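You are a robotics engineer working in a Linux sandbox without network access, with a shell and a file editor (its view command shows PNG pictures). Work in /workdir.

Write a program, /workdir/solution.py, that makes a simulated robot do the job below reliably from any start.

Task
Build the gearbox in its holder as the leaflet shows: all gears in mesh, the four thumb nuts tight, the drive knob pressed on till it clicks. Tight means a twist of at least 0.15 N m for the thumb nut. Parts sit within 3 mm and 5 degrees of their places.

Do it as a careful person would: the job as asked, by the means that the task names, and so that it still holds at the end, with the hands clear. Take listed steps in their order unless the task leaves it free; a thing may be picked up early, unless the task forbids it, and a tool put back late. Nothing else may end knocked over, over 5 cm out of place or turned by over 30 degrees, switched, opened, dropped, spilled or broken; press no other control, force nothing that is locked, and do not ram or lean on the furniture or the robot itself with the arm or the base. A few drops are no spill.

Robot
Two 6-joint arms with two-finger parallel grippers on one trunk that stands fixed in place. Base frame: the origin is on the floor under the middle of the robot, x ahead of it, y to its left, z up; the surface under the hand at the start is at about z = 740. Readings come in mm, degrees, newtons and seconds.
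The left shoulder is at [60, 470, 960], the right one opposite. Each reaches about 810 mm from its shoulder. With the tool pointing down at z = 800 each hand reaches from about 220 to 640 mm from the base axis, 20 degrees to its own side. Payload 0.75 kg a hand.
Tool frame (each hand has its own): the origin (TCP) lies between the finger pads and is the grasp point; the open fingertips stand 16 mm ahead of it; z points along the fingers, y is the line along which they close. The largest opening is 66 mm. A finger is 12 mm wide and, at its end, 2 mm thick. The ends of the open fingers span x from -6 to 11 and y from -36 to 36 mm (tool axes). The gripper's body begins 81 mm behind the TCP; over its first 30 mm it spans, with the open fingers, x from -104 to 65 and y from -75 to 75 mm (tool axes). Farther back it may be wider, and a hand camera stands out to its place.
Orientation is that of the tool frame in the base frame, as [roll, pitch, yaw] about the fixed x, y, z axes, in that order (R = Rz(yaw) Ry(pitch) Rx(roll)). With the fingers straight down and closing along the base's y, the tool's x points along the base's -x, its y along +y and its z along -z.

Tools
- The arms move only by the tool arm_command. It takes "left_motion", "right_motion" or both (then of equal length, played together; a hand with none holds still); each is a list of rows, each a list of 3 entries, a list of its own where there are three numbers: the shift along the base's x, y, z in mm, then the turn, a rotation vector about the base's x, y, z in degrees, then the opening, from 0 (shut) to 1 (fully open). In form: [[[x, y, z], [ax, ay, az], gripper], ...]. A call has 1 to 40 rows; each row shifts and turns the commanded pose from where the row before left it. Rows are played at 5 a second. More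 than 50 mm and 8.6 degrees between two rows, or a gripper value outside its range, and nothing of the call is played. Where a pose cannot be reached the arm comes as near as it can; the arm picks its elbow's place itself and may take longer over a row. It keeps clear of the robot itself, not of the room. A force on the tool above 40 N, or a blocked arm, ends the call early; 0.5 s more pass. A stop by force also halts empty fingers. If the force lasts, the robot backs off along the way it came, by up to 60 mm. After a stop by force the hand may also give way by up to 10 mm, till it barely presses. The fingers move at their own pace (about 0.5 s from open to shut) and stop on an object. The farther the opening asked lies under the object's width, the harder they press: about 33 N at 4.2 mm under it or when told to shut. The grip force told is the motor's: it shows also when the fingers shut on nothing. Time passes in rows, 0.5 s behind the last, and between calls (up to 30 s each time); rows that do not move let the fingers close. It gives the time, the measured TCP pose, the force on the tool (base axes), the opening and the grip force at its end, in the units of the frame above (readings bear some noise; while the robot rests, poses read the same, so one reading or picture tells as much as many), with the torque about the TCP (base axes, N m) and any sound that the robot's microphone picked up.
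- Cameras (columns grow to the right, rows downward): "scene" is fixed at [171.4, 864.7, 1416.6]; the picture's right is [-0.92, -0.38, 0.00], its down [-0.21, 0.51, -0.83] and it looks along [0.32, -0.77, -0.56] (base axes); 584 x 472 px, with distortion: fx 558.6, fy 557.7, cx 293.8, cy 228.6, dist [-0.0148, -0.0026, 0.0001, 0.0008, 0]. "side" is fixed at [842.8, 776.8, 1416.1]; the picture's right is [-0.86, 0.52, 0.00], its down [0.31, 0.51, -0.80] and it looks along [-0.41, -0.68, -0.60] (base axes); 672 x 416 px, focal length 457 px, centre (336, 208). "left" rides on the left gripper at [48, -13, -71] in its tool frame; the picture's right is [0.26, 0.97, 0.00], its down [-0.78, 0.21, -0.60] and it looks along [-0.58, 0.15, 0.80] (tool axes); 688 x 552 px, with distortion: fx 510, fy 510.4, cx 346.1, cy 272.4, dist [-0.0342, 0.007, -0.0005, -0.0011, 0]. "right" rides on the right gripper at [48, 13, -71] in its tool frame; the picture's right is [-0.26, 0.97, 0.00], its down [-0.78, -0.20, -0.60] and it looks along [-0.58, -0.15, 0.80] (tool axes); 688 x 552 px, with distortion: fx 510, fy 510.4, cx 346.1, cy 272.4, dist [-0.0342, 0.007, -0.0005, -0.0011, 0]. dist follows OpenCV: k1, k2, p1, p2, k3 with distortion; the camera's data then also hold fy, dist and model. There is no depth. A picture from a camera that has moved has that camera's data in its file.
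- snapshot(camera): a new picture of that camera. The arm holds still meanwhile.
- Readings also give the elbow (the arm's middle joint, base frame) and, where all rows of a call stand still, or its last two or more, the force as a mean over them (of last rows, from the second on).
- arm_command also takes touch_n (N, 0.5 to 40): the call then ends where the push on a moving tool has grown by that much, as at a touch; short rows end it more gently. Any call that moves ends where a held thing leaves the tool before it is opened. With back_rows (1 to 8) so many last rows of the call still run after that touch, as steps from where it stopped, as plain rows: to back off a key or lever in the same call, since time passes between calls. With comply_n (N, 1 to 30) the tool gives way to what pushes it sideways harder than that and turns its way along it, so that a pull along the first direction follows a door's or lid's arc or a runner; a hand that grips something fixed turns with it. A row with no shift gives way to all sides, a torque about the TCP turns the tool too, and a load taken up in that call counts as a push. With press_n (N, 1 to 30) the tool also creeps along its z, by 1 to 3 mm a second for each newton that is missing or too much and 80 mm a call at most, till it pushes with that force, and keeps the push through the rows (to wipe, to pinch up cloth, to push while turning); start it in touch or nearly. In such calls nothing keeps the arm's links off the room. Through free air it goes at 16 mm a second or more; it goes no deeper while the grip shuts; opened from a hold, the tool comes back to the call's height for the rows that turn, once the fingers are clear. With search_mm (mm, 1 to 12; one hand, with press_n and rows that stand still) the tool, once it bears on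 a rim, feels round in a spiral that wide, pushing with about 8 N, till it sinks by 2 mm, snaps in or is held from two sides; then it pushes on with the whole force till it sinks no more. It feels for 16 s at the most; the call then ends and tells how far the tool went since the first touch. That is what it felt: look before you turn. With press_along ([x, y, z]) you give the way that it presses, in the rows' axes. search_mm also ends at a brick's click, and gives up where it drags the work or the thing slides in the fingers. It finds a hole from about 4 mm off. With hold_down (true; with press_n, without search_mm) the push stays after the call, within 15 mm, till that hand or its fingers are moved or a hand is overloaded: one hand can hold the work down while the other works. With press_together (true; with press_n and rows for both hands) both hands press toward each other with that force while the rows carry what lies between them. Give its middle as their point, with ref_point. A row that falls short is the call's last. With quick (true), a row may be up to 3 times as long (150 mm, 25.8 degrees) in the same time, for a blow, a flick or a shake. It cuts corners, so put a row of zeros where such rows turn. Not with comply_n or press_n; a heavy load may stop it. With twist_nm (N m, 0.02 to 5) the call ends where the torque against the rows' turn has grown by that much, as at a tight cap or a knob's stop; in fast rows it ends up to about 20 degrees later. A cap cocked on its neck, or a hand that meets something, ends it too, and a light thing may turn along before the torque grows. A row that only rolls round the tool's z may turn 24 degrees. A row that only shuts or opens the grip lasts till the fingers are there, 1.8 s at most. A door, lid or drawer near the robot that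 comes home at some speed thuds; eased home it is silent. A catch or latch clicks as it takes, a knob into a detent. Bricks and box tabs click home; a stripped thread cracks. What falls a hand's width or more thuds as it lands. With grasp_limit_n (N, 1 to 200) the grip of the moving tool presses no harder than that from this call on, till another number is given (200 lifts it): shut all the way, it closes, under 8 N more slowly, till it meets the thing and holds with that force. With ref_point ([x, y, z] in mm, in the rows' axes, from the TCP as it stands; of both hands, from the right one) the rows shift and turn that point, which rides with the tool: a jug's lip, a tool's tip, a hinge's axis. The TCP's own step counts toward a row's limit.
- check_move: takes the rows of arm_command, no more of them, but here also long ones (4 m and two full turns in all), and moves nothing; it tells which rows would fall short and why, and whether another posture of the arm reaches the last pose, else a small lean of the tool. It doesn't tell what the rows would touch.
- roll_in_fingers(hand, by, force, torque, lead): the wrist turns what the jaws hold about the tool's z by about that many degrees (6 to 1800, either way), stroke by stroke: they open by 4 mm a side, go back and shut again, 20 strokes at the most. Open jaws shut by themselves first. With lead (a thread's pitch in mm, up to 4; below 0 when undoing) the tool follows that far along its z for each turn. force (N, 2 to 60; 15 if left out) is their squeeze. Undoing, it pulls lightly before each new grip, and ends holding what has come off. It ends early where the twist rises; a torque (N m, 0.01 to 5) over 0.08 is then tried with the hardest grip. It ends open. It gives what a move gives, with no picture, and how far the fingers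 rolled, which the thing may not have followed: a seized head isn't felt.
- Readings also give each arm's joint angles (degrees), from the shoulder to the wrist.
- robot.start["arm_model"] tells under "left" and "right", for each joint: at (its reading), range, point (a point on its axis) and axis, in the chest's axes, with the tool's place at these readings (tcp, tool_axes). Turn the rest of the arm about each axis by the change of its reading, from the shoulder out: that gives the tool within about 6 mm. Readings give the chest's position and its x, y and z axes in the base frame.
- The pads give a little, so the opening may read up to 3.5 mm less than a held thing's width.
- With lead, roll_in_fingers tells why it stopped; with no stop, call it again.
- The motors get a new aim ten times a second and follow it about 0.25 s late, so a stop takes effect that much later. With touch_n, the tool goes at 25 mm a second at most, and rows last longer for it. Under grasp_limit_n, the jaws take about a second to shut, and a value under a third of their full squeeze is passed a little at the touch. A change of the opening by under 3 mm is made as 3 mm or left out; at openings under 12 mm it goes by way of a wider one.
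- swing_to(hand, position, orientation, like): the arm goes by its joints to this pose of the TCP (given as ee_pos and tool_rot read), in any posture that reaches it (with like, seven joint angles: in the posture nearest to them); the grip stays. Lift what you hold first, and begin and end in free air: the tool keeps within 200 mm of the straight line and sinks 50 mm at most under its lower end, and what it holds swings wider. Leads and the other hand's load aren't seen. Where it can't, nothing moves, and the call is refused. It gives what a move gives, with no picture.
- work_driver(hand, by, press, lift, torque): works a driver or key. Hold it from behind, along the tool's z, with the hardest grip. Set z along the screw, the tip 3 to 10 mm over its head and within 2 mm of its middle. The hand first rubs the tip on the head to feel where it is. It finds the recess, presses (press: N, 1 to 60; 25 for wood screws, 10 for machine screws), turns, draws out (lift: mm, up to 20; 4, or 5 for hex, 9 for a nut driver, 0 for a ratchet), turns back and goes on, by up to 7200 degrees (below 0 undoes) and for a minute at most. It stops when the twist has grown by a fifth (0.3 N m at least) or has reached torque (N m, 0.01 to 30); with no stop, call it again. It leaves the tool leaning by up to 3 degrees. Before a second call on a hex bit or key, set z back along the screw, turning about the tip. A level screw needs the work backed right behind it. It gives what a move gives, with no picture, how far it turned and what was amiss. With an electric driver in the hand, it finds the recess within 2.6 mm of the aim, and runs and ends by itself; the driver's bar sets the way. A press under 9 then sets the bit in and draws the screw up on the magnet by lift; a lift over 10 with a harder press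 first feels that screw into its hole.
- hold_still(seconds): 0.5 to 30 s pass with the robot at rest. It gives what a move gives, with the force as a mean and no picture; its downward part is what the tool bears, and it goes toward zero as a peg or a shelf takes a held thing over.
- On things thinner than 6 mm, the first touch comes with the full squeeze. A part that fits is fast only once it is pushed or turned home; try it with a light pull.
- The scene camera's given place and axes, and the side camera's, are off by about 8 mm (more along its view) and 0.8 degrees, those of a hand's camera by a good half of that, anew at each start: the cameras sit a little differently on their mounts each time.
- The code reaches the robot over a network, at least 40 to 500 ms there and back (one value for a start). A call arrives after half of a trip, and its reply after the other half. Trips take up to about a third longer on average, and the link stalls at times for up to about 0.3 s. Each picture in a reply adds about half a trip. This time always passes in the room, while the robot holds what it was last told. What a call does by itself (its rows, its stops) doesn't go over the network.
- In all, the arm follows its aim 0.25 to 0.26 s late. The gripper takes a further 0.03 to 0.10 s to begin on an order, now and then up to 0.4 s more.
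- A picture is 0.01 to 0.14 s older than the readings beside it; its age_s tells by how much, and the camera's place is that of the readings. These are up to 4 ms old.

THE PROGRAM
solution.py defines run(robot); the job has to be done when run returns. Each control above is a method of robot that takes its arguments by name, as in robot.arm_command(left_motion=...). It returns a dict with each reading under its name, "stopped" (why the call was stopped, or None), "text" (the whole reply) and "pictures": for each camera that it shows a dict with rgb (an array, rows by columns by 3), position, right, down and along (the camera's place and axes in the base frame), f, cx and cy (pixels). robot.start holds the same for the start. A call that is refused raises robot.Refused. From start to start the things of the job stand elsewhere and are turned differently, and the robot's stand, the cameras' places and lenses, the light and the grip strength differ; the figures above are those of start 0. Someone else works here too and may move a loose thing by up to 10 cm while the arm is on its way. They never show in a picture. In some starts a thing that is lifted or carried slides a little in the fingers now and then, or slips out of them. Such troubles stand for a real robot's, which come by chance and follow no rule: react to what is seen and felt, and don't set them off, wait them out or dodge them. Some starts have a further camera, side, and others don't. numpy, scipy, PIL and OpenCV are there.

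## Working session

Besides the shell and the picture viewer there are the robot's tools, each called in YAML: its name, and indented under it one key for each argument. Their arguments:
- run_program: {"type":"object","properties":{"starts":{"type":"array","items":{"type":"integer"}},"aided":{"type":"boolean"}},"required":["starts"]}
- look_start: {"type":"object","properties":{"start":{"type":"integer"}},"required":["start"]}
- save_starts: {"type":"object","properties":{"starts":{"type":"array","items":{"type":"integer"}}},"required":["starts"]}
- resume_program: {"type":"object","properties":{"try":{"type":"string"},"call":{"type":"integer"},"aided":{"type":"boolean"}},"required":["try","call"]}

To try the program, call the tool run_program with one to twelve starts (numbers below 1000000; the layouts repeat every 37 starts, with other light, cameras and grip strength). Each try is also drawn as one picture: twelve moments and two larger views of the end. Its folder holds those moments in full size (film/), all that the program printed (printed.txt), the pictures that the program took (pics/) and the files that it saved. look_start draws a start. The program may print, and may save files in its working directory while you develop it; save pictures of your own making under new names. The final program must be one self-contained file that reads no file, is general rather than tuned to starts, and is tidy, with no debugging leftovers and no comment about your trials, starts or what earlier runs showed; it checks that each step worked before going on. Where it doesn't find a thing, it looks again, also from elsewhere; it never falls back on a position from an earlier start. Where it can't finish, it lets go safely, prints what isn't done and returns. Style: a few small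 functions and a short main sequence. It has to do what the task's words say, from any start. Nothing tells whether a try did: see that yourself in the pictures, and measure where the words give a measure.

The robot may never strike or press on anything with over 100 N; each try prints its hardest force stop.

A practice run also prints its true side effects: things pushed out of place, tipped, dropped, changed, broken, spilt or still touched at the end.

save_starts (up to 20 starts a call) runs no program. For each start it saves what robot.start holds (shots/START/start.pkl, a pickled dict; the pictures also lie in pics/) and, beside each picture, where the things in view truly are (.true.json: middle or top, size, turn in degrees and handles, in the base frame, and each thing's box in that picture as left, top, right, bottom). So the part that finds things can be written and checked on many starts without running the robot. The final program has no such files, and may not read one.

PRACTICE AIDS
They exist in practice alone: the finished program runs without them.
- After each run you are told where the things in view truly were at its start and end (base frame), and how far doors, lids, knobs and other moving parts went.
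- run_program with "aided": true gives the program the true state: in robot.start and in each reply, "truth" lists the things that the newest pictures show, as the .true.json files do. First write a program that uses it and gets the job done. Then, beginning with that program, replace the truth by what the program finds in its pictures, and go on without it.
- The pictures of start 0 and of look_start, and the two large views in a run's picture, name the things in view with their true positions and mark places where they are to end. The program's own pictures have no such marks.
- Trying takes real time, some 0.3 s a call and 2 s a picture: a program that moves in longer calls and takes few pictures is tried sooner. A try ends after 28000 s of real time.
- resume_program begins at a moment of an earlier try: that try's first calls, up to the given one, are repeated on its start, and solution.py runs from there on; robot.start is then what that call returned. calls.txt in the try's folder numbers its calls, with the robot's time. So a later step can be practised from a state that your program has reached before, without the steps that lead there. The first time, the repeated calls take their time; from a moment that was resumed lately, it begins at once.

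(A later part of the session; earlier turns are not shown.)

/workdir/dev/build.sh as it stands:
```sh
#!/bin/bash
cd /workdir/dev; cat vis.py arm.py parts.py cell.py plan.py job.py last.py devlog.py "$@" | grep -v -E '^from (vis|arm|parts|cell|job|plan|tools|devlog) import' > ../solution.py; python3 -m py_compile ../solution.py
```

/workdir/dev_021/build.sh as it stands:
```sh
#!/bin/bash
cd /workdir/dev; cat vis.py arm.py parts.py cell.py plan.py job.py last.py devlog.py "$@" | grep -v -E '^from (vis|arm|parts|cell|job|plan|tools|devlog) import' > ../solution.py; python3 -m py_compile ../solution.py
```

```bash
cd /workdir/dev; cat job.py last.py
```

```text
from plan import *

IN_HAND, SEATED = (2, 0.8, 2, 1.5, 10, 6), (0.7, 0.7, 5, 0.7, 0.7, 10)
PIVOTS = ((0, 0), (0, 3), (0, -3), (4, 0), (-4, 0), (0, 7), (0, -7), (10, 0), (-10, 0), (20, 0), (-20, 0), (35, 0), (-35, 0))
TRIES, ASKEW = 12, 7


def persist(action, *arguments):
    """Do something, and do it anew where it meets a setback."""
    for _ in range(2):
        try:
            return action(*arguments)
        except Setback as trouble:
            print(f'Trying again: {trouble}')
    return action(*arguments)


class Load:
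    """A thing in a hand."""

    def __init__(self, cell, arm, thing, held):
        self.cell, self.arm, self.thing, self.part, self.held = cell, arm, thing, thing.part, held

    @property
    def pose(self):
        return self.arm.pose @ self.held

    def tool_for(self, T):
        return T @ inv(self.held)

    def height(self, goal):
        return self.pose[2, 3] - goal[2, 3]

    def is_over(self, goal):
        return np.hypot(*(self.pose - goal)[:2, 3]) < 5 and tilt_of(inv(goal) @ self.pose) < ASKEW

    def feel(self):
        self.thing.pose = upright(self.pose)
        if self.arm.width < 0.6 * self.part.width:
            self.cell.load = None
            self.arm.grip(self.part.width + 7)
            raise Setback('it is not in the fingers')

    def look(self):
        """See how the thing lies in the fingers now; gives the picture."""
        self.feel()
        view, prior = View(self.arm), inv(self.arm.mount) @ self.held
        pads = upright(inv(self.held) @ shift(*PAD) @ turn(y=-180))
        others = [view.fingers] + [(shape, inv(view.camera) @ T) for shape, T in self.cell.around(self.thing, self.pose)]
        guesses = [prior @ pads @ turn(y=pitch, z=yaw) @ inv(pads) for pitch, yaw in PIVOTS]
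        best, share = prior, 0
        for k in range(len(guesses) + 3):
            if k == len(PIVOTS):
                guesses += [T for _, T in view.search(self.part.shape, guesses, 40, others)] + 3 * [prior]
            T, matched, _ = view.fit(self.part.shape, guesses[k], IN_HAND, others, (10, 8, 6, 4, 3, 2, 2), prior, pads)
            matched -= 0.005 * tilt_of(inv(prior) @ T)
            if matched > share + 0.02:
                best, share = T, matched
            if share > (0.72 if k > 6 else 0.84):
                break
        say('  in hand', twist(inv(pads) @ inv(prior) @ best @ pads), 'share %.2f' % share, k, 'width', self.arm.width)  # dev
        LOG[-1].update(tag='held', fits=[(self.part.shape, best)])  # dev
        if share < 0.5:
            raise Setback('it cannot be made out in the fingers')
        self.held = self.arm.mount @ best
        return view

    def has_slid(self):
        """Whether the fingertips have crept up the thing so far that it is not held firmly."""
        return apply(inv(self.held), finger_corners(0, 1)[:4])[:, 2].min() > self.part.tips + 4

    def merit(self, T):
        """How well the hand can bring the thing to this pose."""
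        tool = self.tool_for(T)
        room = room_for(self.arm, tool, hand_skin(self.part.width), self.cell.posts(self.thing, T)) + 1
        return -self.arm.strain(tool) - 8 / min(room, 8) if room > 0 else -np.inf

    def go(self, T, **options):
        self.arm.move(self.tool_for(T), **options)
        self.feel()

    def carry(self, T):
        self.cell.travel(self.arm, self.tool_for(T), hang=self.arm.pose[2, 3] - self.pose[2, 3])
        self.feel()

    def sink(self, goal, depth, guided):
        """One short step down toward the goal; gives whether it went freely."""
        before = self.height(goal)
        free = self.arm.sink(depth, self.tool_for(shift(z=before - depth) @ goal) if guided else None)
        say('   sink %.1f' % depth, twist(inv(goal) @ self.pose), 'F %.1f' % self.arm.push, 'g' * guided)  # dev
        self.feel()
        return before - self.height(goal) > (0.25 if free else 0.55) * depth

    def wriggle(self, goal, radius):
        """Feel round the goal for the way in; gives whether it sank."""
        before = self.height(goal)
        rocking = min(np.degrees(radius / self.part.lever), 12) if self.part.period else 0
        self.arm.spiral(self.tool_for(shift(z=before) @ goal), self.held[:3, 3], radius, rocking)
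        say('   spiral %.1f' % radius, twist(inv(goal) @ self.pose), 'F %.1f' % self.arm.push)  # dev
        self.feel()
        if before - self.height(goal) > 0.9:  # or was it only pushed askew in the fingers?
            self.look()
        return before - self.height(goal) > 0.9

    def lower(self, goal, floor, guided=True):
        """Feel the way down till the thing is only floor above the goal, or till it sticks for good."""
        radii = [2.8, 2.2, 1.6]
        while self.height(goal) > floor + 1:
            free = self.sink(goal, np.clip(self.height(goal) - floor, 2.5, 6 if self.height(goal) > 25 else 4.5), guided)
            while not free:
                if self.height(goal) < floor + 1.6 or not radii:
                    return
                free = self.wriggle(goal, radii.pop())
                if not self.is_over(goal):
                    return

    def let_go(self):
        self.thing.pose, self.cell.load = upright(self.pose), None
        self.arm.grip(min(self.part.width + 7, 66))
        self.arm.move(shift(z=30) @ self.arm.pose, speed=10, settle=False)

    def set_down(self, place):
        self.carry(shift(z=12) @ place)
        self.lower(place, -0.5)
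        self.let_go()
        self.thing.pose[2, 3] = TABLE


class Step:
    """How a part goes in. seats() gives the poses that will do. Heights above the seat: the entries, at which it has
    to fit the loose core and then the fixed casing; firm, below which it may be let go; and floor, where it is."""

    def __init__(self, part, seats, core=(), casing=(), firm=0.0, floor=1.5, finish=Load.let_go):
        self.part, self.seats, self.core, self.entries = part, seats, core, (*core, *casing)
        self.firm, self.floor, self.finish = firm, floor, finish

    def seats_near(self, T):
        """Each seat and how far it is turned from this pose, the nearest first."""
        seats = [seat @ copy for seat in self.seats() for copy in self.part.copies()]
        return sorted(((abs(wrap(yaw_of(seat) - yaw_of(T))), seat) for seat in seats), key=lambda pair: pair[0])


def see(cell, view, thing, guesses, reach, spread):
    """The thing's pose if the picture shows it near one of the guesses, else None."""
    turns = (0, -8, 8) if thing.part.period else (0,)
    found = [view.match(thing.shape, [T @ turn(z=a) for a in turns], reach, spread, cell.around(thing, T)) for T in guesses]
    T, share, seen = max(found, key=lambda find: find[1] * (find[2] > 0.15))
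    say('  see', thing.part.name, twist(inv(guesses[0]) @ T), 'share %.2f seen %.2f' % (share, seen))  # dev
    LOG[-1].update(tag='see'), LOG[-1].setdefault('fits', []).append((thing.shape, inv(view.camera) @ T))  # dev
    return T if share > 0.58 and seen > 0.15 else None


def take(cell, arm, thing, goals):
    """Pick a loose thing up in a grip that suits the goals; gives the load and the goal that it suits."""
    part = thing.part
    T = see(cell, cell.watch(arm, apply(thing.pose, (0, 0, part.height / 2))), thing, [thing.pose], 24, STANDING)
    if T is None or abs(T[2, 3] - thing.pose[2, 3]) > 5:
        raise Setback('it is not where it was')
    thing.pose = upright(T)
    merit, pick, goal = choose_grip(cell, arm, thing, goals)
    if pick is None:
        raise Setback('there is no room to grip it')
    say('  grip', arm.name, 'merit %.1f lean %.0f swing %.0f' % (merit, 180 - tilt_of(pick), arm.swing(pick)), thing.pose[:3, 3])  # dev
    pads = apply(inv(thing.pose) @ pick, PAD)
    middle = pads * (0, 0, 1) if part in SMALL else pads
    opening = min(part.width + 14 + 2 * np.linalg.norm(pads - middle), 66)
    cell.travel(arm, shift(z=part.height - part.tips + 14) @ pick, opening=opening)
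    arm.line_up(pick, PAD, 10, 1.3)
    arm.sink(arm.pose[2, 3] - pick[2, 3])
    say('  at pick', twist(inv(pick) @ arm.pose), 'F %.1f' % arm.push)  # dev
    arm.grip(0, grasp_limit_n=200)
    if not 0.6 * part.width < arm.width < part.width + 3:
        arm.grip(opening)
        raise Setback('the fingers do not close on it')
    held = inv(arm.pose) @ thing.pose
    cell.load = load = Load(cell, arm, thing, shift(y=-apply(held, middle)[1]) @ held)
    arm.move(shift(z=30) @ arm.pose, speed=8)
    load.look()
    return load, goal


def enter(load, step, goal, error):
    """Bring the load down from above its first entry; gives whether it got firmly in."""
    for entry in step.entries:
        target = error @ (load.cell.on_core(goal) if entry in step.core else goal)
        load.arm.line_up(load.tool_for(shift(z=entry - 0.5) @ target), load.held[:3, 3], load.part.lever, 0.5)
        load.sink(target, load.height(target) - entry - 0.5, False)
        load.lower(target, max(entry - 4, step.floor), guided=False)
        if load.height(target) > max(entry - 2.3, step.firm) or not load.is_over(target):
            return False
    load.lower(error @ goal, step.floor)
    return load.height(error @ goal) < step.firm and load.is_over(error @ goal)


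def insert(load, step, goal):
    """Carry the load over its seat and lower it in, looking again and starting anew where it sticks."""
    def seat():
        merit, T = max(((min(load.merit(shift(z=z) @ T) for z in (step.floor, above)) - angle / 12, T)
                        for angle, T in step.seats_near(goal) if angle < 50), key=lambda pair: pair[0])
        if merit == -np.inf or load.has_slid():
            raise Setback('it lies badly in the fingers')
        return T

    above = step.entries[0] + 13
    load.carry(shift(z=above) @ seat())
    load.arm.heard.clear()
    for twist_by in (0, 0, 8, -8, 0):
        error = load.cell.register(load.look())
        goal = seat()
        if enter(load, step, goal @ turn(z=twist_by * (load.part in GEARS)), error):
            return step.finish(load)
        say('  stuck at %.1f' % load.height(goal))  # dev
        load.go(shift(z=above - load.height(goal)) @ load.pose, speed=5)
    raise Setback('it does not go in')


def is_seated(cell, arm, thing, step):
    """Look whether the thing sits in its seat; where it sits higher, its pose is noted."""
    seat = step.seats_near(thing.pose)[0][1]
    for swing in (0, 30):
        view = cell.watch(arm, apply(seat, (0, 0, thing.part.height / 2)), swing=swing)
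        T = see(cell, view, thing, [shift(z=z) @ seat for z in (0, 2, 6, 11, 16, 21, *step.entries)], 12, SEATED)
        if T is not None:
            T = see(cell, view, thing, [upright(view.onto_axis(T, seat))], 2, SEATED)
        if T is not None and np.hypot(*(T - seat)[:2, 3]) < 5:
            thing.pose, thing.built = upright(T), T[2, 3] - seat[2, 3] < (4 if thing.part.radius < 20 else 2.5)
            if thing.built:
                thing.pose = upright(view.settle(T, seat))
                take_in(cell, thing, seat)
                cell.register(view)
            return thing.built
    seek(cell, arm, thing)
    return False


def take_in(cell, thing, seat):
    """Make a seated thing part of what is known of the gearbox."""
    thing.pose[2, 3] = seat[2, 3]
    if thing.part in (RING, COVER):
        cell.casing.add(thing.shape, seat[2, 3] - PLATE)
    elif thing.part in (OUTPUT, MIDDLE, SUN):
        cell.core, thing.shape = thing, shaft_shape(32) if thing.part is SUN else carrier_shape(thing.part.posts[0, 3])
    elif thing.part is PLANET:
        count = sum(other.built and other.part is PLANET for other in cell.things)
        cell.core.shape = carrier_shape(cell.core.part.posts[0, 3], (count - 1) % 3 + 1)


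def seek(cell, arm, thing):
    """Look for a thing that is not where it was: round that place first, then all over the table."""
    cell.things = [other for other in cell.things if other is not thing]
    for distance, swing in ((260, 0), (330, 30), (330, -30)):
        cell.find([cell.watch(arm, np.r_[thing.pose[:2, 3], TABLE], distance, swing)])
        if not cell.missing(thing.part):
            return
    find_all(cell)


def find_all(cell):
    for swing in (0, 7, -7):
        if any(cell.find(cell.sweep(arm, swing)) for arm in cell.arms):
            return


def put_away(cell):
    """Set down on a free place of the table whatever a hand holds; gives whether there was something."""
    load = cell.load
    if load:
        load.feel()
        places = [shift(*place[:3, 3]) @ turn(z=yaw_of(load.pose) + a) for place in free_places(cell, load.thing)[:240:4] for a in range(-90, 91, 30)]
        hand, posts = hand_skin(load.part.width, min(load.part.width + 7, 66)), cell.posts(load.thing)
        load.set_down(best_pose(load.arm, map(load.tool_for, places), hand, posts)[1] @ load.held)
    return bool(load)


def next_pick(cell, step):
    """Arm, thing and goals for the next pick, and whether these are its seats rather than a place on the table."""
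    loose = [thing for thing in cell.things if thing.part is step.part and not thing.built]
    if not loose:
        raise Unfinished(f'no {step.part.name} can be found')
    astray = [thing for thing in loose if cell.is_over_gearbox(thing.pose)]
    seats = [shift(z=step.floor) @ seat for seat in step.seats()]
    arm, thing, goals = not astray and choose_clearing(cell) or choose_way(cell, astray or loose, seats)
    return arm, thing, goals, goals is seats


def install(cell, step):
    """Build one part in, and try anew where something goes amiss."""
    for _ in range(TRIES):
        arm, thing, goals, direct = next_pick(cell, step)
        try:
            load, goal = take(cell, arm, thing, goals)
            if not direct:
                load.set_down(goal)
                continue
            insert(load, step, goal)
            thing.built = step.part is KNOB
        except Setback as trouble:
            print(f'{thing.part.name}: {trouble}')
            budget(cell)  # dev
            if persist(put_away, cell):
                continue
        if not direct or not cell.is_over_gearbox(thing.pose):
            persist(seek, cell, arm, thing)
        elif thing.built or persist(is_seated, cell, arm, thing, step):
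            mark(cell, step.part.name + ' %d' % sum(t.built and t.part is step.part for t in cell.things))  # dev
            return thing
        else:  # dev
            say('== not seated'); budget(cell)  # dev
    raise Unfinished(f'the {step.part.name} would not go in')


def planet_seat(cell, k):
    """Pose of a planet on a pin of the carrier, with its teeth in the ring's gaps."""
    x, y, z = apply(inv(cell.holder) @ cell.core.pose, (*PINS[k], cell.core.part.posts[0, 3]))
    angle = np.degrees(np.arctan2(y, x))
    return cell.holder @ turn(z=angle) @ shift(*PINS[0], z) @ turn(z=15 - 3 * angle)


def sun_seats(cell, rise):
    """Poses of a gear amid the carrier's planets, with its teeth in their gaps."""
    T = inv(cell.holder) @ cell.core.pose
    z = T[2, 3] + cell.core.part.posts[0, 3] + rise
    return [cell.holder @ shift(z=z) @ turn(z=4 * yaw_of(T) + a) for a in range(0, 120, 30)]


def survey(cell):
    """Find the holder, learn the arms' errors on it, and find the parts."""
    for arm in cell.arms:
        cell.park(arm)
    for swing in (0, 7, -7):
        views = [view for arm in cell.arms for view in cell.sweep(arm, swing)]
        cell.holder, cell.sightings = cell.spot_holder(views), []
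        if cell.holder is not None and all(cell.calibrate(arm) or cell.calibrate(arm) for arm in cell.arms[::-1]):
            say(len(cell.sightings), twist(cell.holder), np.linalg.norm(cell.adjust(), axis=1).max())  # dev
            if not cell.find(views):
                say('missing', len(cell.things))  # dev
                find_all(cell)
            say(*[(t.part.name[:3], t.pose[:2, 3].round().astype(int).tolist()) for t in cell.things])  # dev
            mark(cell, 'survey')  # dev
            return
    raise Unfinished('the holder cannot be made out')
from job import *

NUT_FREE, NUT_NEARLY_HOME, KNOB_HOME, PITCH = 82.2, 77.3, 91, 1.0
TIGHT = np.array([0.14, 0.2, 0.3])
CROSSWISE = STUDS[[0, 2, 1, 3]]


def row_angle(T):
    """How far a row may turn the hand round an upright axis: the more it leans, the less."""
    return min(20, 5 / max(np.hypot(*T[:2, 2]), 0.01))


def about(axis, angle):
    return shift(*axis) @ turn(z=angle) @ shift(*-axis)


def turn_nut(arm, axis, by, **options):
    """Turn what the hand holds clockwise round the upright through axis, bearing down a little; gives whether it got there."""
    start, n = arm.pose, int(by / row_angle(arm.pose)) + 1
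    poses = [about(axis, -a) @ shift(z=-PITCH * a / 360) @ start for a in by * np.arange(1, n + 1) / n]
    with suppress(Setback):
        arm.play(arm.aims_along(poses, push=3)[0], quick=True, **options)
    say('  turned %d' % by, twist(inv(poses[-1]) @ arm.pose), 'z %.1f' % (apply(arm.pose, PAD)[2] - PLATE), 'w', arm.width, arm.reply[arm.name + '_grip_force'], arm.reply[arm.name + '_contact_force'], arm.moment, 'felt %.2f' % twist_felt(arm), 't', arm.reply['time'])  # dev
    return not arm.reply['stopped'] and np.linalg.norm(apply(arm.pose, PAD) - apply(poses[-1], PAD)) < 4


def twist_felt(arm):
    """The twist (N m) against a clockwise turn, less what the wrist's own friction adds at this lean."""
    return arm.moment[2] - 0.03 - 0.15 * (1 - arm.pose[2, 2] ** 2)


def start_thread(load):
    """Give a nut that sits on the tip of its stud a first turn, and let go."""
    arm, axis = load.arm, load.pose[:3, 3]
    hand, posts = hand_skin(NUT.width, NUT.width + 7), load.cell.posts(load.thing, load.pose)
    room = next((a for a in range(10, 240, 10) if rate(arm, about(axis, -a) @ arm.pose, hand, posts) < -20), 240)
    turn_nut(arm, axis, max(room - 10, 20))
    load.let_go()


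class Stroke:
    """The poses in which one arm turns a nut, from the first grip to the last."""

    def __init__(self, cell, nut, stud):
        self.cell, self.nut, self.axis = cell, nut, apply(cell.holder, (*stud, 0))
        hand, posts = hand_skin(NUT.width, NUT.width + 14), cell.posts(nut, nut.pose)
        ways = [(*best_stroke(arm, [shift(*self.axis + (0, 0, NUT_NEARLY_HOME)) @ copy @ NUT.grips(lean)[0] for copy in NUT.copies()],
                              hand, posts), lean, arm) for arm in cell.arms for lean in LEANS]
        merit, self.poses, lean, self.arm = max(ways, key=lambda way: way[0] + len(way[1]) / 3 - way[2] / 12)
        if merit == -np.inf:
            raise Unfinished('no hand can turn a thumb nut')
        self.angle = 10 * len(self.poses) - 10
        say('  strokes', self.arm.name, 'merit %.1f' % merit, lean, self.angle)  # dev

    @property
    def level(self):
        return self.nut.pose[2, 3] - PLATE

    @property
    def first(self):
        return shift(z=self.level - NUT_NEARLY_HOME) @ self.poses[0]

    def do(self, work):
        """Come to the nut, work on it, and leave it with open fingers."""
        self.cell.use(self.arm)
        self.cell.travel(self.arm, shift(z=24) @ self.first, opening=NUT.width + 14)
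        try:
            self.come()
            self.look()
            work(self)
        finally:
            self.arm.grip(NUT.width + 14)
            self.arm.move(shift(z=30) @ self.arm.pose, speed=10, settle=False)

    def look(self):
        """See how far down the nut is."""
        guesses = [shift(*self.axis[:2], self.nut.pose[2, 3] + z) for z in (0, 3, -3)]
        T = see(self.cell, View(self.arm), self.nut, guesses, 12, SEATED)
        if T is None:
            raise Setback('it is not on its stud')
        self.nut.pose = shift(*self.axis[:2], T[2, 3])
        say('  nut at %.2f' % self.level, twist(inv(self.first) @ self.arm.pose))  # dev

    def grip(self, force):
        self.arm.grip(0, grasp_limit_n=force)
        if not 0.8 * NUT.width < self.arm.width < 1.2 * NUT.width:
            raise Setback('the fingers do not close on it')

    def go_back(self):
        """Open the fingers and take them back to the first grip."""
        arm = self.arm
        arm.grip(NUT.width + 14)
        arm.anchor()
        back = wrap(heading_of(self.first) - heading_of(arm.pose) - 150) + 150
        angles = np.linspace(-back, 0, int(abs(back) / (1.2 * row_angle(arm.pose))) + 2)[1:]
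        aims = arm.aims_along([about(self.axis, a) @ self.first for a in angles])[0]
        arm.play(aims + aims[-1:], quick=True)
        self.come()

    def come(self):
        for _ in range(3):
            if np.linalg.norm(apply(self.arm.pose, PAD) - apply(self.first, PAD)) > 3.5:
                self.arm.move(self.first, speed=6)


def run_down(stroke):
    """Spin a nut down till it is just short of the cover."""
    idle = 0
    while stroke.level > NUT_NEARLY_HOME + 0.15:
        before, turned, smooth = stroke.level, 0, True
        while smooth and turned < 500 and stroke.level > NUT_NEARLY_HOME + 0.1:
            by = min(stroke.angle, 360 * (stroke.level - NUT_NEARLY_HOME) / PITCH)
            stroke.grip(15)
            smooth, turned = turn_nut(stroke.arm, stroke.axis, by, twist_nm=0.2), turned + by
            stroke.nut.pose[2, 3] -= PITCH * by / 360 * smooth
            stroke.go_back()
        stroke.look()
        idle = idle + 1 if before - stroke.level < 0.3 else 0
        if idle and stroke.level < NUT_NEARLY_HOME + 1:
            return
        if idle > 2:
            raise Setback('it does not run down its thread')


def tighten(stroke):
    """Turn a nut on in short steps till the wrist has felt again and again that it is tight."""
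    tight, turned = 0, 0
    while turned < 1200:
        stroke.grip(200)
        for _ in range(stroke.angle // 20):
            smooth, turned = turn_nut(stroke.arm, stroke.axis, 20), turned + 20
            tight += np.sum(twist_felt(stroke.arm) > TIGHT)
            if tight >= 5 or not smooth:
                break
        stroke.go_back()
        if tight >= 5:
            stroke.look()
            if stroke.level < NUT_NEARLY_HOME + 0.3:
                return
            tight = 0
    raise Unfinished('a thumb nut does not get tight')


def has_clicked(arm):
    return any('snap' in sound or 'click' in sound for sound in arm.heard)


def press_home(load):
    """Push the knob down its shaft, harder and harder, till it clicks; then let go."""
    arm = load.arm
    for push in 3 * (10, 16, 21, 25, 29, 33, 0):
        if has_clicked(arm):
            return load.let_go()
        with suppress(Setback):
            if push:
                arm.sink(1.5, push=push)
            else:
                arm.grip(KNOB.width + 7)
                arm.move(load.tool_for(shift(*load.cell.core.pose[:2, 3], PLATE + KNOB_HOME + 1) @ turn(z=yaw_of(load.pose))), speed=5)
                arm.grip(0)
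        say('  press', push, twist(inv(load.cell.holder) @ load.pose), arm.reply[arm.name + '_contact_force'], arm.width)  # dev
    load.let_go()
    raise Unfinished('the drive knob does not click home')


def at(cell, z, place=(0, 0)):
    """The seat at this height over the base plate."""
    return lambda: [cell.holder @ shift(*place, z)]


def handy(seats):
    """Those seats of a carrier in which no pin stands on the far side, where a hand could hardly reach it."""
    return [seat for seat in seats if abs(wrap(yaw_of(seat) - 60, 120)) < 22]


def stack(cell):
    """The leaflet's steps up to the nuts, in their order."""
    outputs = handy(cell.holder @ shift(z=-8.6) @ turn(z=a) for a in range(0, 120, 15))
    planets = [Step(PLANET, lambda k=k: [planet_seat(cell, k)], core=[19.5], firm=14.5) for k in range(3)]
    return [Step(OUTPUT, lambda: outputs, casing=[8.6], firm=3.5, floor=1),
            Step(RING, at(cell, 0), casing=[STUD_TOP], firm=STUD_TOP - 6), *planets,
            Step(MIDDLE, lambda: handy(sun_seats(cell, 1)), core=[20.1, 11.1], firm=7),
            Step(RING, at(cell, 30), casing=[STUD_TOP - 30], firm=STUD_TOP - 36), *planets,
            Step(SUN, lambda: sun_seats(cell, 0), core=[21.1, 12.1], firm=8),
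            Step(COVER, at(cell, 60), core=[SHAFT_TOP - 60], casing=[STUD_TOP - 60], firm=18),
            Step(BEARING, at(cell, 79), core=[SHAFT_TOP - 79], firm=12, floor=5)]


def screw_on(cell, stud):
    """Put a nut on a stud and spin it down; where it drops off again, begin anew."""
    step = Step(NUT, at(cell, NUT_FREE, stud), casing=[STUD_TOP - NUT_FREE], firm=1.3, floor=-0.8, finish=start_thread)
    nut = install(cell, step)
    for _ in range(4):
        stroke = Stroke(cell, nut, stud)
        try:
            stroke.do(run_down)
            return stroke
        except Setback as trouble:
            print(f'{NUT.name}: {trouble}')
            if not persist(is_seated, cell, stroke.arm, nut, step):
                nut = install(cell, step)
    raise Unfinished('a thumb nut does not run down its thread')


def fasten(cell):
    """Spin all four nuts down, tighten them crosswise, and go over them once more."""
    nuts = [screw_on(cell, stud).nut for stud in CROSSWISE]
    mark(cell, 'down')  # dev
    for nut, stud in 2 * list(zip(nuts, CROSSWISE))[::-1]:
        persist(Stroke(cell, nut, stud).do, tighten)
        mark(cell, 'tight %d %d' % tuple(np.sign(stud)))  # dev


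def withdraw(cell):
    """Set down what is held, let go, and take both hands clear."""
    with suppress(Setback):
        persist(put_away, cell)
    for arm in cell.arms:
        with suppress(Setback):
            if arm.name == cell.busy:
                arm.grip(min(arm.width + 7, 66))
                persist(cell.park, arm)


def run(robot):
    robot = Counted(robot)  # dev
    cell = Cell(robot)
    try:
        persist(survey, cell)
        for step in stack(cell):
            install(cell, step)
        fasten(cell)
        install(cell, Step(KNOB, at(cell, KNOB_HOME), core=[SHAFT_TOP - KNOB_HOME], firm=4.5, floor=0.5, finish=press_home))
        print('The gearbox is built.')
    except (Unfinished, Setback) as trouble:
        print(f'Not done: {trouble}.')
    finally:  # dev
        dump(cell)  # dev
    withdraw(cell)
    print('== end', SETBACKS[0], 'setbacks;', [k for k in MARKS if 'setb' not in k][-1])  # dev
```

```bash
cd /workdir/dev; cat devlog.py exp19.py sim.py mock.py tools.py
```

```text
import pickle, time, os
LOG, TAG, CALLS, TRACE, SETBACKS = [], [''], [0], [], [0, 6]
_look = Arm.look
def _logged(self):
    d = _look(self)
    LOG.append(dict(tag=TAG[0], cam=self.name, pic={**d, 'rgb': cv2.imencode('.jpg', np.ascontiguousarray(d['rgb']), [1, 97, cv2.IMWRITE_JPEG_SAMPLING_FACTOR, cv2.IMWRITE_JPEG_SAMPLING_FACTOR_444])[1]}, q=self.q.copy(), width=self.width, time=self.reply.get('time'), call=CALLS[0]))
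    say(f'  [pic {len(LOG) - 1} call {CALLS[0]} t {self.reply["time"]:.0f}]')
    return d
Arm.look = _logged
import builtins
_OUT = []
def say(*a):
    if not _OUT: _OUT.append(open('log.txt', 'w'))
    builtins.print(*a, file=_OUT[0], flush=True)
def print(*a, **k):
    say(*a); builtins.print(*a, **k)
np.set_printoptions(suppress=True, precision=2, linewidth=170)
class Counted:
    def __init__(self, robot): self._r = robot
    def __getattr__(self, k):
        v = getattr(self._r, k)
        if k in ('start', 'Refused'): return v
        def call(*a, **kw):
            CALLS[0] += 1
            r = v(*a, **kw)
            if k != 'snapshot':
                TRACE.append((CALLS[0], k, kw, {a: b for a, b in r.items() if a not in ('pictures', 'truth', 'text')}))
                odd = [l for l in r['text'].split('\n') if not l.startswith(('time', 'left', 'right', 'chest'))]
                if odd: say('  !!', CALLS[0], odd, [a for a in r if not a.startswith(('time', 'left', 'right', 'chest', 'text', 'stopped'))])
            return r
        return call
def budget(c):
    SETBACKS[0] += 1; mark(c, 'setback %d' % SETBACKS[0])
    if SETBACKS[0] > SETBACKS[1]: raise Unfinished('dev budget')
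def state(c):
    return pickle.dumps(dict(holder=c.holder, stand=c.stand, busy=c.busy, things=[(t.part.name, t.pose, t.built) for t in c.things], calls=CALLS[0],
        arms=[{k: v for k, v in a.__dict__.items() if k != 'robot'} for a in c.arms], load=c.load and (c.load.arm.name, c.things.index(c.load.thing), c.load.held)))
MARKS = {}
def mark(c, name):
    MARKS[name] = state(c); say(f'== {name}: call {CALLS[0]} t {max(a.reply["time"] for a in c.arms):.0f} cpu {time.process_time():.0f} real {time.time() - T0:.0f}')
    pickle.dump(MARKS, open('marks.pkl', 'wb'))
T0 = time.time()
def restore(robot, run, name):
    s = pickle.loads(pickle.load(open(f'/workdir/runs/{run}/marks.pkl', 'rb'))[name])
    c = Cell.__new__(Cell); c.holder, c.stand, c.sightings, c.things, c.arms = s['holder'], s['stand'], [], [], []
    c.busy, c.casing, c.core, c.load, c.unseen = s.get('busy'), plate_shape(), None, None, 0
    for n, T, b in s['things']: c.things.append(Thing(next(p for p in PARTS if p.name == n), T))
    for t, (n, T, b) in sorted(zip(c.things, s['things']), key=lambda p: p[0].pose[2, 3] + 3 * (p[0].part in (SUN, MIDDLE))):
        if b:
            t.built = True
            take_in(c, t, c.holder @ shift(z=30 * round((T[2, 3] - PLATE) / 30)) if t.part in (RING, COVER) else T)
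    for d in s['arms']:
        a = Arm.__new__(Arm); a.__dict__.update(d); a.robot = robot; c.arms.append(a)
        a.heard = []
        if 'leads' not in d:
            a.leads, a.doubts = LEADS.copy(), np.array([np.diag(spread ** 2) for spread in LEAD_SPREAD])
            a.read(robot.start if robot and a.name + '_ee_pos' in robot.start else a.reply); a.anchored = False
    for a in c.arms:
        if not hasattr(a, 'command'): a.command, a.anchored = a.motor_pose(a.at_ease()), False
    if s.get('load'): c.load = Load(c, c.arms[s['load'][0] == 'right'], c.things[s['load'][1]], s['load'][2])
    CALLS[0] = s['calls']
    return c
def dump(c, **more):
    log = [{**l, 'fits': [(sh.__dict__, T) for sh, T in l.get('fits', [])]} for l in LOG]
    pickle.dump(dict(log=log, trace=TRACE, holder=c.holder, cal={a.name: a.errors for a in c.arms}, leads={a.name: a.leads for a in c.arms}, **more), open('log.pkl', 'wb'))


def run(robot):
    """drop parts from the carrying height and look at how they lie"""
    robot = Counted(robot); cell = Cell(robot); rng = np.random.default_rng(int(abs(robot.start['left_ee_pos'][1] * 10))); notes = []
    try:
        persist(survey, cell)
        for part in (NUT, PLANET, NUT, SUN, PLANET, KNOB, NUT, MIDDLE, OUTPUT, PLANET, BEARING, COVER):
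            try:
                things = [t for t in cell.things if t.part is part and not hasattr(t, 'dropped') and t.pose[0, 3] < cell.holder[0, 3] + 60]
                if not things: continue
                thing = things[rng.integers(len(things))]; thing.dropped = True
                cell.things.append(Thing(RING, thing.pose)); places = free_places(cell, Thing(RING, thing.pose))[:100:4] or free_places(cell, thing)[:100:4]; cell.things.pop()
                place = places[rng.integers(len(places))]
                goals = [place @ turn(z=a) for a in part.yaws(30)]
                merit, arm = max(((choose_grip(cell, arm, thing, goals)[0], arm) for arm in cell.arms), key=lambda p: p[0])
                if merit < -25: continue
                load, goal = take(cell, arm, thing, goals)
                h = rng.choice([60, 125]); load.carry(shift(z=126) @ goal)
                B = shift(z=h - 126) @ arm.pose; lean = rng.uniform(0, 20); A = B @ turn(y=lean)
                arm.move(A); cell.load = None
                with suppress(Setback): arm.grip(part.width + 4)
                thing.pose = goal; first = len(LOG)
                point = np.r_[goal[:2, 3], TABLE + 10]
                for distance, swing in ((260, 0), (200, -35), (200, 35)):
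                    cell.watch(arm, point, distance, swing); LOG[-1]['tag'] = 'drop ' + part.name
                notes.append((part.name, first, point, h, lean))
                say('== drop', part.name, first, point, h, lean)
            except Setback as e:
                say('skipped', e)
                with suppress(Setback): persist(put_away, cell)
    except (Unfinished, Setback) as trouble:
        print(f'Not done: {trouble}.')
    finally:
        dump(cell, notes=notes)
    withdraw(cell)
# symbolic run of the planner on every layout
import sys
exec(open('../solution.py').read())
class Rb: start=pickle.load(open('/workdir/shots/0/start.pkl','rb'))
N={p.name:p for p in PARTS}; N['gearbox cover']=COVER
LAY=pickle.load(open('/workdir/dev/layouts.pkl','rb'))
FOURTH={0:(377,314),1:(635,108),2:(356,158),3:(583,30),4:(460,110),5:(502,-270),6:(381,59),7:(349,216),8:(341,254),9:(364,-133),10:(673,196),11:(438,148),12:(418,-43),13:(323,-125),14:(391,277),15:(402,94),16:(449,-91),17:(354,-167),18:(330,-264),19:(395,274),20:(298,-40),21:(385,-162),22:(510,-250),23:(482,-78),24:(406,-52),25:(350,-262),26:(397,-19),27:(321,-70),28:(301,-54),29:(360,117),30:(521,125),31:(422,100),32:(482,-126),33:(315,-97),34:(379,111),35:(400,-239),36:(438,-28)}
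def make(s,seed=None):
    T,H,K,_=LAY[s]; c=Cell(Rb)
    if seed is not None:
        rng=np.random.default_rng(seed*100+s)
        for a in c.arms: a.set_errors(rng.normal(size=17)*ERROR_SPREAD*np.r_[.3,.3,.5,.7,.9,.5,np.zeros(11)])
    for t in T:
        p=N[t['name']]; c.things.append(Thing(p,shift(*t['centre'][:2],TABLE+16*(p is BEARING))@turn(z=t['yaw'])))
        if p is BEARING: c.stand=np.array(t['centre'][:2])
    c.things+=[Thing(KNOB,shift(*np.mean(K,0),TABLE)),Thing(NUT,shift(*FOURTH[s],TABLE))]
    P=np.array([(*t.pose[:2,3],t.part.radius) for t in c.things])
    if s==24: h=(480,300)
    elif H: h=np.round((H[-1]-(30,0))/50)*50+(30,0)
    else: h=max(((x,y) for x in (430,480,530) for y in range(-50,151,50)),key=lambda p:(np.maximum(np.abs(P[:,:2]-p)-(65,75),0).max(1)-P[:,2]).min())
    c.holder=shift(*h,PLATE)
    return c
def info(arm,pick):
    pass
    q=arm.joints_for(pick); return 'lean %.0f q2 %.0f q4 %.0f q5 %.0f'%(180-tilt_of(pick),q[1],q[3],q[4])
def do(c,step,out):
    for _ in range(4):
        arm,thing,goals,direct=next_pick(c,step)
        merit,pick,goal=choose_grip(c,arm,thing,goals)
        place=goal@inv(thing.pose)@pick; q=np.array([arm.joints_for(U) for U in (pick,place)])
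        if merit<-13 or not direct or q[:,4].min()<22: out.append(f'{thing.part.name[:3]}{"" if direct else "->"}({thing.pose[0,3]:.0f},{thing.pose[1,3]:.0f}) {merit:.0f} {"CORNER " if thing.part in SMALL and np.hypot(*apply(inv(thing.pose)@pick,PAD)[:2])>5 else ""}{arm.name[0]} {info(arm,pick)}/{q[1,4]:.0f}')
        thing.pose=upright(goal)
        if direct:
            seat=step.seats_near(goal)[0][1]; thing.pose=seat.copy(); thing.built=True; take_in(c,thing,seat); return thing
    raise Unfinished('loop')
if __name__=='__main__':
  for s in eval(sys.argv[1]):
    c=make(s,int(sys.argv[2]) if len(sys.argv)>2 else None); out=[]; t0=time.time()
    try:
        if 'clear_behind' in globals():
            def shift_aside(cell,thing,arm,goals):
                m,pick,goal=choose_grip(cell,arm,thing,goals); out.append(f'EARLY {thing.part.name[:3]}({thing.pose[0,3]:.0f},{thing.pose[1,3]:.0f}) {m:.0f} {arm.name[0]} {info(arm,pick)}'); thing.pose=upright(goal)
            clear_behind(c)
        for step in stack(c): do(c,step,out)
        for stud in CROSSWISE:
            n=do(c,Step(NUT,at(c,NUT_FREE,stud),casing=[2],firm=1.3,floor=-.8),out); n.pose[2,3]=PLATE+77
        do(c,Step(KNOB,at(c,91),core=[8.7],firm=4.5,floor=.5),out)
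    except Unfinished as e: out.append('FAIL '+str(e)+str([t.pose[:2,3] for t in c.things if not t.built and t.part.name in str(e)]))
    print(s,c.holder[:2,3],'%.0fs'%(time.time()-t0),' | '.join(out),flush=True)
import sys
exec(open('../solution.py').read())
import os; os.chdir('/tmp')
class Fake:
    class Refused(Exception): pass
    def __init__(s):
        s.start=pickle.load(open('/workdir/shots/%s/start.pkl'%sys.argv[2],'rb')); s.r=dict(s.start); s.t=0; s.A={n:Arm(s,n) for n in('left','right')}
        s.cmd={n:a.command for n,a in s.A.items()}
    def follow(s,n):
        a=s.A[n]; aim=solve_joints(inv(shift(*a.shoulder))@s.cmd[n])[0]
        for _ in range(2):
            mid=aim-(a.aim_for(a.q,np.zeros(6))-a.q); band=a.aim_for(a.q,np.ones(6))-a.at_ease(); a.q=np.clip(a.q,mid-band,mid+band)
        T=a.motor_pose(a.q); q=a.q*a.signs
        s.r.update({n+'_ee_pos':T[:3,3].tolist(),n+'_tool_rot':Rotation.from_matrix(T[:3,:3]).as_euler('xyz',degrees=True).tolist(),n+'_joint angles':[q[0],q[1],0,*q[2:]]})
    def out(s): s.t+=.7; return {**s.r,'time':s.t,'stopped':None,'text':'time'}
    def swing_to(s,hand,position,orientation,like):
        s.cmd[hand]=frame(position,Rotation.from_euler('xyz',orientation,degrees=True).as_matrix()); s.follow(hand); return s.out()
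    def arm_command(s,left_motion=None,right_motion=None,**o):
        n='left' if left_motion else 'right'; rows=left_motion or right_motion; assert len(rows)<=40
        for p,r,g in rows:
            assert np.linalg.norm(p)<=50*(1+2*o.get('quick',0)) and np.linalg.norm(r)<=8.6*(1+2*o.get('quick',0))
            s.cmd[n]=frame(s.cmd[n][:3,3]+np.round(p,1),(turn(*np.round(r,2))@s.cmd[n])[:3,:3]); s.follow(n); s.t+=.2; s.r[n+'_width']=max(g*66,WIDTH[0])
        return s.out()
    def snapshot(s,camera):
        a=s.A[camera]; C=a.motor_pose(a.q)@a.given_mount
        return {'pictures':{camera:{**s.start['pictures'][camera],'position':C[:3,3],'right':C[:3,0],'down':C[:3,1],'along':C[:3,2]}}}
WIDTH=[22]
_take=take
def take(cell,arm,thing,goals):
    WIDTH[0]=thing.part.width; return _take(cell,arm,thing,goals)
Picture.fit=lambda s,shape,T,*a,**k:(T,.9,np.eye(6))
View.match=lambda s,shape,G,*a:(G[0],.9,1)
_r=restore
def restore(robot,run,name):
    c=_r(robot,run,name)
    for a in c.arms: a.read(robot.start); a.aim=a.at_ease(); a.anchored=False; a.side=1 if a.name=='left' else -1
    return c
_s=Arm.sink
def sink(s,depth,toward=None,push=0):
    if push: s.heard.append('snap'); return False
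    if np.random.rand()<.15: return False
    return _s(s,depth,toward,push)
Arm.sink=sink
twist_felt=lambda arm: .3*(np.random.rand()<.3)
_t=turn_nut
turn_nut=lambda *a,**k: _t(*a,**k) or True
def survey(c):
    d=restore(c.arms[0].robot,sys.argv[1],'survey'); c.__dict__.update(d.__dict__)
run(Fake())
from vis import *
import pickle
from scipy.optimize import least_squares
def campose(p):
    R=np.array([p['right'],p['down'],p['along']]).T
    U,_,V=np.linalg.svd(R); return frame(p['position'],U@V)
def toolpose(rd,h): return frame(rd[h+'_ee_pos'],Rotation.from_euler('xyz',rd[h+'_tool_rot'],degrees=True).as_matrix())
def draw(pic,items,scale=2,crop=True,pad=25,others=(),flip=True,gain=1.3):
    im=cv2.resize(np.clip(pic.rgb*float(gain),0,255).astype(np.uint8),None,fx=scale,fy=scale,interpolation=cv2.INTER_CUBIC); A=[]
    for k,(sh,T) in enumerate(items):
        _,P,uv,n=pic.outline(sh,T,[it for j,it in enumerate(items) if j!=k]+list(others))
        if not len(uv): continue
        off,st=pic.find_edges(uv,n,2); A.append(uv)
        for (u,v),o,s in zip(uv,off,st):
            cv2.circle(im,(int(((u+.5)*scale-.5)*16),int(((v+.5)*scale-.5)*16)),14,(0,255,0) if abs(o)<1 and s>2.5 else (255,0,255),-1,cv2.LINE_AA,4)
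    if crop and A:
        A=np.vstack(A); a=np.maximum(A.min(0)-pad,0)*scale; b=(A.max(0)+pad)*scale
        im=im[int(a[1]):int(b[1]),int(a[0]):int(b[0])]
    return np.ascontiguousarray(im[::-1,::-1] if flip else im)
def montage(ims,name,cols=3,cell=(520,420),labels=None):
    rows=(len(ims)+cols-1)//cols; W=np.zeros((rows*cell[1],cols*cell[0],3),np.uint8)
    for i,im in enumerate(ims):
        s=min(cell[0]/im.shape[1],cell[1]/im.shape[0]); im=cv2.resize(im,None,fx=s,fy=s,interpolation=cv2.INTER_AREA if s<1 else cv2.INTER_CUBIC)[:cell[1],:cell[0]].copy()
        if labels: cv2.putText(im,str(labels[i]),(3,16),0,.5,(255,255,255),1,cv2.LINE_AA)
        W[(i//cols)*cell[1]:(i//cols)*cell[1]+im.shape[0],(i%cols)*cell[0]:(i%cols)*cell[0]+im.shape[1]]=im
    cv2.imwrite('/workdir/pics/'+name+'.png',W[...,::-1])
def fitshape(make,par,free,views,reaches=(4,3,2,2),spread=(20,20,20,5,5,5),verbose=True):
    """views: list of [pic,T,others]; Gauss-Newton over shape parameters and poses"""
    par=dict(par)
    for reach in reaches:
        sh=make(**par); S=[make(**{**par,k:par[k]+.01}) for k in free]; n=len(free)
        H=np.eye(n)/4.; b=np.zeros(n); keep=[]
        for v in views:
            pic,T,oth=v
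            T,share,_=pic.fit(sh,T,spread,oth,(reach,)); v[1]=T
            idx,P,uv,nr=pic.outline(sh,T,oth)
            if len(idx)<12: continue
            off,st=pic.find_edges(uv,nr,reach); w=np.clip((st-1.5)/5,0,1)/(1+(off/(.25*reach+.1))**2)
            eye=inv(T)[:3,3]
            Js=np.array([((pic.project(apply(T,s.samples(eye)[0][idx]))-uv)*nr).sum(1)/.01 for s in S]).T
            Jp=np.array([((pic.project(apply(T@untwist(e*.01),P))-uv)*nr).sum(1)/.01 for e in np.eye(6)]).T
            A=Jp.T@(Jp*w[:,None])+np.diag(1/np.square(spread)); B=Jp.T@(Js*w[:,None]); r=Jp.T@(w*off)
            H+=Js.T@(Js*w[:,None])-B.T@np.linalg.solve(A,B); b+=Js.T@(w*off)-B.T@np.linalg.solve(A,r); keep.append((v,A,B,r,share))
        d=np.linalg.solve(H,b)
        for k,x in zip(free,d): par[k]+=x
        for v,A,B,r,_ in keep: v[1]=v[1]@untwist(np.linalg.solve(A,r-B@d))
    if verbose: print({k:f'{par[k]:.2f}±{s:.2f}' for k,s in zip(free,np.sqrt(np.diag(np.linalg.inv(H))))},'share',np.round([k[4] for k in keep],2) if len(keep)<16 else np.round(np.percentile([k[4] for k in keep],[0,25,50,100]),2))
    return par

def load(run,sel=None):
    """cell with the run's calibration and a View for each logged picture"""
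    import cell as C
    D=pickle.load(open(f'/workdir/runs/{run}/log.pkl','rb'))
    class Rb: start=pickle.load(open('/workdir/shots/0/start.pkl','rb'))
    c=C.Cell(Rb); c.holder=D['holder']; A={a.name:a for a in c.arms}
    for h,e in D['cal'].items(): A[h].set_errors(np.r_[e[0],e[1],np.zeros(5)] if len(e)==2 else e)
    if run in('011_start0','011_start21'):
        x=pickle.load(open('k5.pkl','rb'))[run[-1]=='1']; A['left'].set_errors(x[4:21]); A['right'].set_errors(x[22:39]); c.holder=shift(*x[:3])@turn(z=x[3])
    V=[]
    for i,l in enumerate(D['log']):
        if sel is not None and i not in sel: V.append(None); continue
        if l['pic']['rgb'].ndim<3: l['pic']['rgb']=cv2.imdecode(l['pic']['rgb'],1)
        a=A[l['cam']]; a.q=l['q']; a.width=l['width']; a.look=lambda l=l:l['pic']
        v=C.View(a); v.tag=l['tag']; v.log=l; V.append(v)
    return c,V,D
np.set_printoptions(suppress=True,precision=2,linewidth=170)
def show(v,gain=1.3): return np.clip(v.rgb[::-1,::-1]*gain,0,255).astype(np.uint8)

def shape_of(d):
    s=Shape(); s.__dict__.update(d); return s
def calls(run):
    """per call: hand, aims (true command, joints) of its rows, q before, q after, reply, options"""
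    import cell as C
    c,_,D=load(run,[]); A={a.name:a for a in c.arms}; cmd={}; out=[]; last={}
    for n,k,kw,r in D['trace']:
        if k=='swing_to':
            h=kw['hand']; cmd[h]=frame(kw['position'],Rotation.from_euler('xyz',kw['orientation'],degrees=True).as_matrix()); rows=[[[0,0,0],[0,0,0],0]]
        elif k=='arm_command': h='left' if 'left_motion' in kw else 'right'; rows=kw[h+'_motion']
        else: continue
        a=A[h]; aims=[]
        if h in cmd:
            for p,w,g in rows:
                cmd[h]=frame(cmd[h][:3,3]+np.round(p,1),(turn(*np.round(w,2))@cmd[h])[:3,:3]); aims.append(C.solve_joints(inv(shift(*a.shoulder))@cmd[h])[0])
        a.read(r)
        if aims: out.append(dict(n=n,hand=h,kind=k,aims=np.array(aims),q0=last.get(h,a.q),q=a.q,r=r,kw=kw,arm=a))
        last[h]=a.q
        if r['stopped']: cmd.pop(h,None)
    return out
```

```bash
cd /workdir/dev; nproc; free -g | head -2; ./build.sh; export OMP_NUM_THREADS=1 OPENBLAS_NUM_THREADS=1; time (for s in 19 20 22 23 24 25 26 29 30 32 33 34; do echo $s; done | xargs -P $(nproc) -I{} python3 sim.py "[{}]" 1)
```

```text
2
               total        used        free      shared  buff/cache   available
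Mem:               3           0           3           0           0           3
19 [480. 150.] 41s pla->(376,-332) -3 r lean 0 q2 23 q4 -2 q5 34/62 | pla->(623,-133) -6 r lean 30 q2 58 q4 -17 q5 35/24 | pla->(292,-232) -3 r lean 0 q2 22 q4 -2 q5 32/62 | pla->(596,-73) -6 r lean 30 q2 59 q4 -7 q5 35/24
20 [480.  50.] 26s 
22 [530.  50.] 39s out(405,214) -8 l lean 20 q2 23 q4 3 q5 21/55 | pla->(671,-68) -14 r lean 45 q2 68 q4 2 q5 22/24 | thu->(619,-41) -9 r lean 40 q2 64 q4 20 q5 25/28 | thu->(510,-250) -4 r lean 8 q2 40 q4 3 q5 40/52
23 [480. 150.] 36s pla->(569,-35) -7 r lean 30 q2 60 q4 7 q5 35/25 | pla->(472,-157) -3 r lean 0 q2 47 q4 6 q5 58/49 | pla->(478,-253) -3 r lean 0 q2 40 q4 6 q5 50/49 | bal->(323,-201) -3 r lean 0 q2 26 q4 6 q5 38/61
24 [480. 300.] 45s pla->(367,-177) -3 r lean 0 q2 33 q4 -4 q5 46/67 | pla->(514,-129) -4 r lean 8 q2 51 q4 -4 q5 56/53 | dri(568,-38) -12 l lean 45 q2 65 q4 -9 q5 19/29
25 [480.  50.] 37s pla->(579,55) -15 l lean 50 q2 67 q4 -56 q5 54/29
26 [530. -50.] 31s rin->(468,207) -3 l lean 0 q2 40 q4 -2 q5 57/53 | rin->(613,287) -4 l lean 0 q2 54 q4 -2 q5 72/62
29 [480. 150.] 49s pla->(586,78) -8 l lean 25 q2 62 q4 13 q5 46/34 | pla->(432,-278) -3 r lean 0 q2 32 q4 -3 q5 46/66 | bal->(462,-201) -3 r lean 0 q2 41 q4 -3 q5 56/64 | dri->(554,-167) -4 r lean 8 q2 55 q4 -3 q5 59/52
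30 [480.   0.] 28s 
32 [530. 150.] 47s out(340,338) -9 l lean 20 q2 9 q4 50 q5 15/36 | pla->(622,185) -9 l lean 35 q2 59 q4 -38 q5 49/27 | pla->(534,-97) -5 r lean 15 q2 55 q4 0 q5 47/43 | thu->(482,-126) -4 r lean 8 q2 48 q4 -0 q5 47/52
33 [480. -50.] 37s sun->(601,-61) -8 r lean 30 q2 61 q4 5 q5 35/25 | rin(514,304) -13 l lean 35 q2 40 q4 43 q5 58/58 | pla(356,-400) -11 r lean 8 q2 18 q4 17 q5 20/59 | bal(347,-312) -8 r lean 8 q2 19 q4 14 q5 22/67
34 [480. -50.] 38s pla(458,-318) -11 r lean 15 q2 27 q4 -13 q5 22/51 | rin(342,202) -13 l lean 35 q2 38 q4 -40 q5 60/64 | thu->(498,100) -4 l lean 8 q2 54 q4 2 q5 58/51
real	7m41.150s
user	7m30.585s
sys	0m10.424s
```

```bash
cd /workdir; ls runs | tail -14; for r in runs/024_*; do echo $r; cat $r/printed.txt $r/log.txt 2>/dev/null | grep -E '^== (survey|drive|ball|down)' | head -5; done; cat /sys/fs/cgroup/cpu.max 2>/dev/null; df -h /workdir | tail -1
```

```text
023_start6
023_start7
024_start0
024_start1
024_start10
024_start11
024_start13
024_start15
024_start16
024_start17
024_start3
024_start31
024_start8
024_start9
runs/024_start0
== survey: call 91 t 146 cpu 43 real 342
== ball bearing 1: call 557 t 960 cpu 101 real 1959
== down: call 992 t 1857 cpu 134 real 4639
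== drive knob 1: call 1232 t 2199 cpu 146 real 5752
runs/024_start1
== survey: call 91 t 141 cpu 34 real 371
== ball bearing 1: call 508 t 869 cpu 85 real 1967
== down: call 851 t 1514 cpu 107 real 3762
== drive knob 1: call 1139 t 1879 cpu 120 real 5068
runs/024_start10
== survey: call 91 t 169 cpu 38 real 396
== ball bearing 1: call 578 t 1143 cpu 110 real 2180
== down: call 944 t 1941 cpu 131 real 4384
== drive knob 1: call 1218 t 2377 cpu 145 real 5831
runs/024_start11
== survey: call 91 t 166 cpu 34 real 401
== ball bearing 1: call 452 t 860 cpu 102 real 1669
== down: call 783 t 1598 cpu 122 real 3733
== drive knob 1: call 1034 t 1994 cpu 135 real 5087
runs/024_start13
== survey: call 91 t 143 cpu 30 real 358
== ball bearing 1: call 636 t 1088 cpu 114 real 2303
== down: call 913 t 1632 cpu 134 real 3936
== drive knob 1: call 1238 t 2138 cpu 150 real 5509
runs/024_start15
== survey: call 91 t 141 cpu 34 real 299
runs/024_start16
== survey: call 91 t 147 cpu 36 real 386
== ball bearing 1: call 611 t 1056 cpu 129 real 2065
== down: call 949 t 1742 cpu 150 real 4142
== drive knob 1: call 1215 t 2115 cpu 164 real 5407
runs/024_start17
== survey: call 116 t 236 cpu 43 real 449
runs/024_start3
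== survey: call 93 t 174 cpu 39 real 380
runs/024_start31
== survey: call 91 t 171 cpu 41 real 410
== ball bearing 1: call 534 t 1048 cpu 106 real 1928
== down: call 864 t 1804 cpu 128 real 4167
== drive knob 1: call 1143 t 2254 cpu 141 real 5802
runs/024_start8
== survey: call 91 t 177 cpu 43 real 434
== ball bearing 1: call 509 t 1011 cpu 104 real 1897
== down: call 851 t 1777 cpu 124 real 3983
== drive knob 1: call 1145 t 2271 cpu 138 real 5645
runs/024_start9
== survey: call 91 t 138 cpu 33 real 282
== ball bearing 1: call 473 t 767 cpu 86 real 1576
== down: call 951 t 1666 cpu 116 real 4424
== drive knob 1: call 1211 t 2048 cpu 128 real 5590
/dev/vda        252G  6.2G   75G   8% /
```

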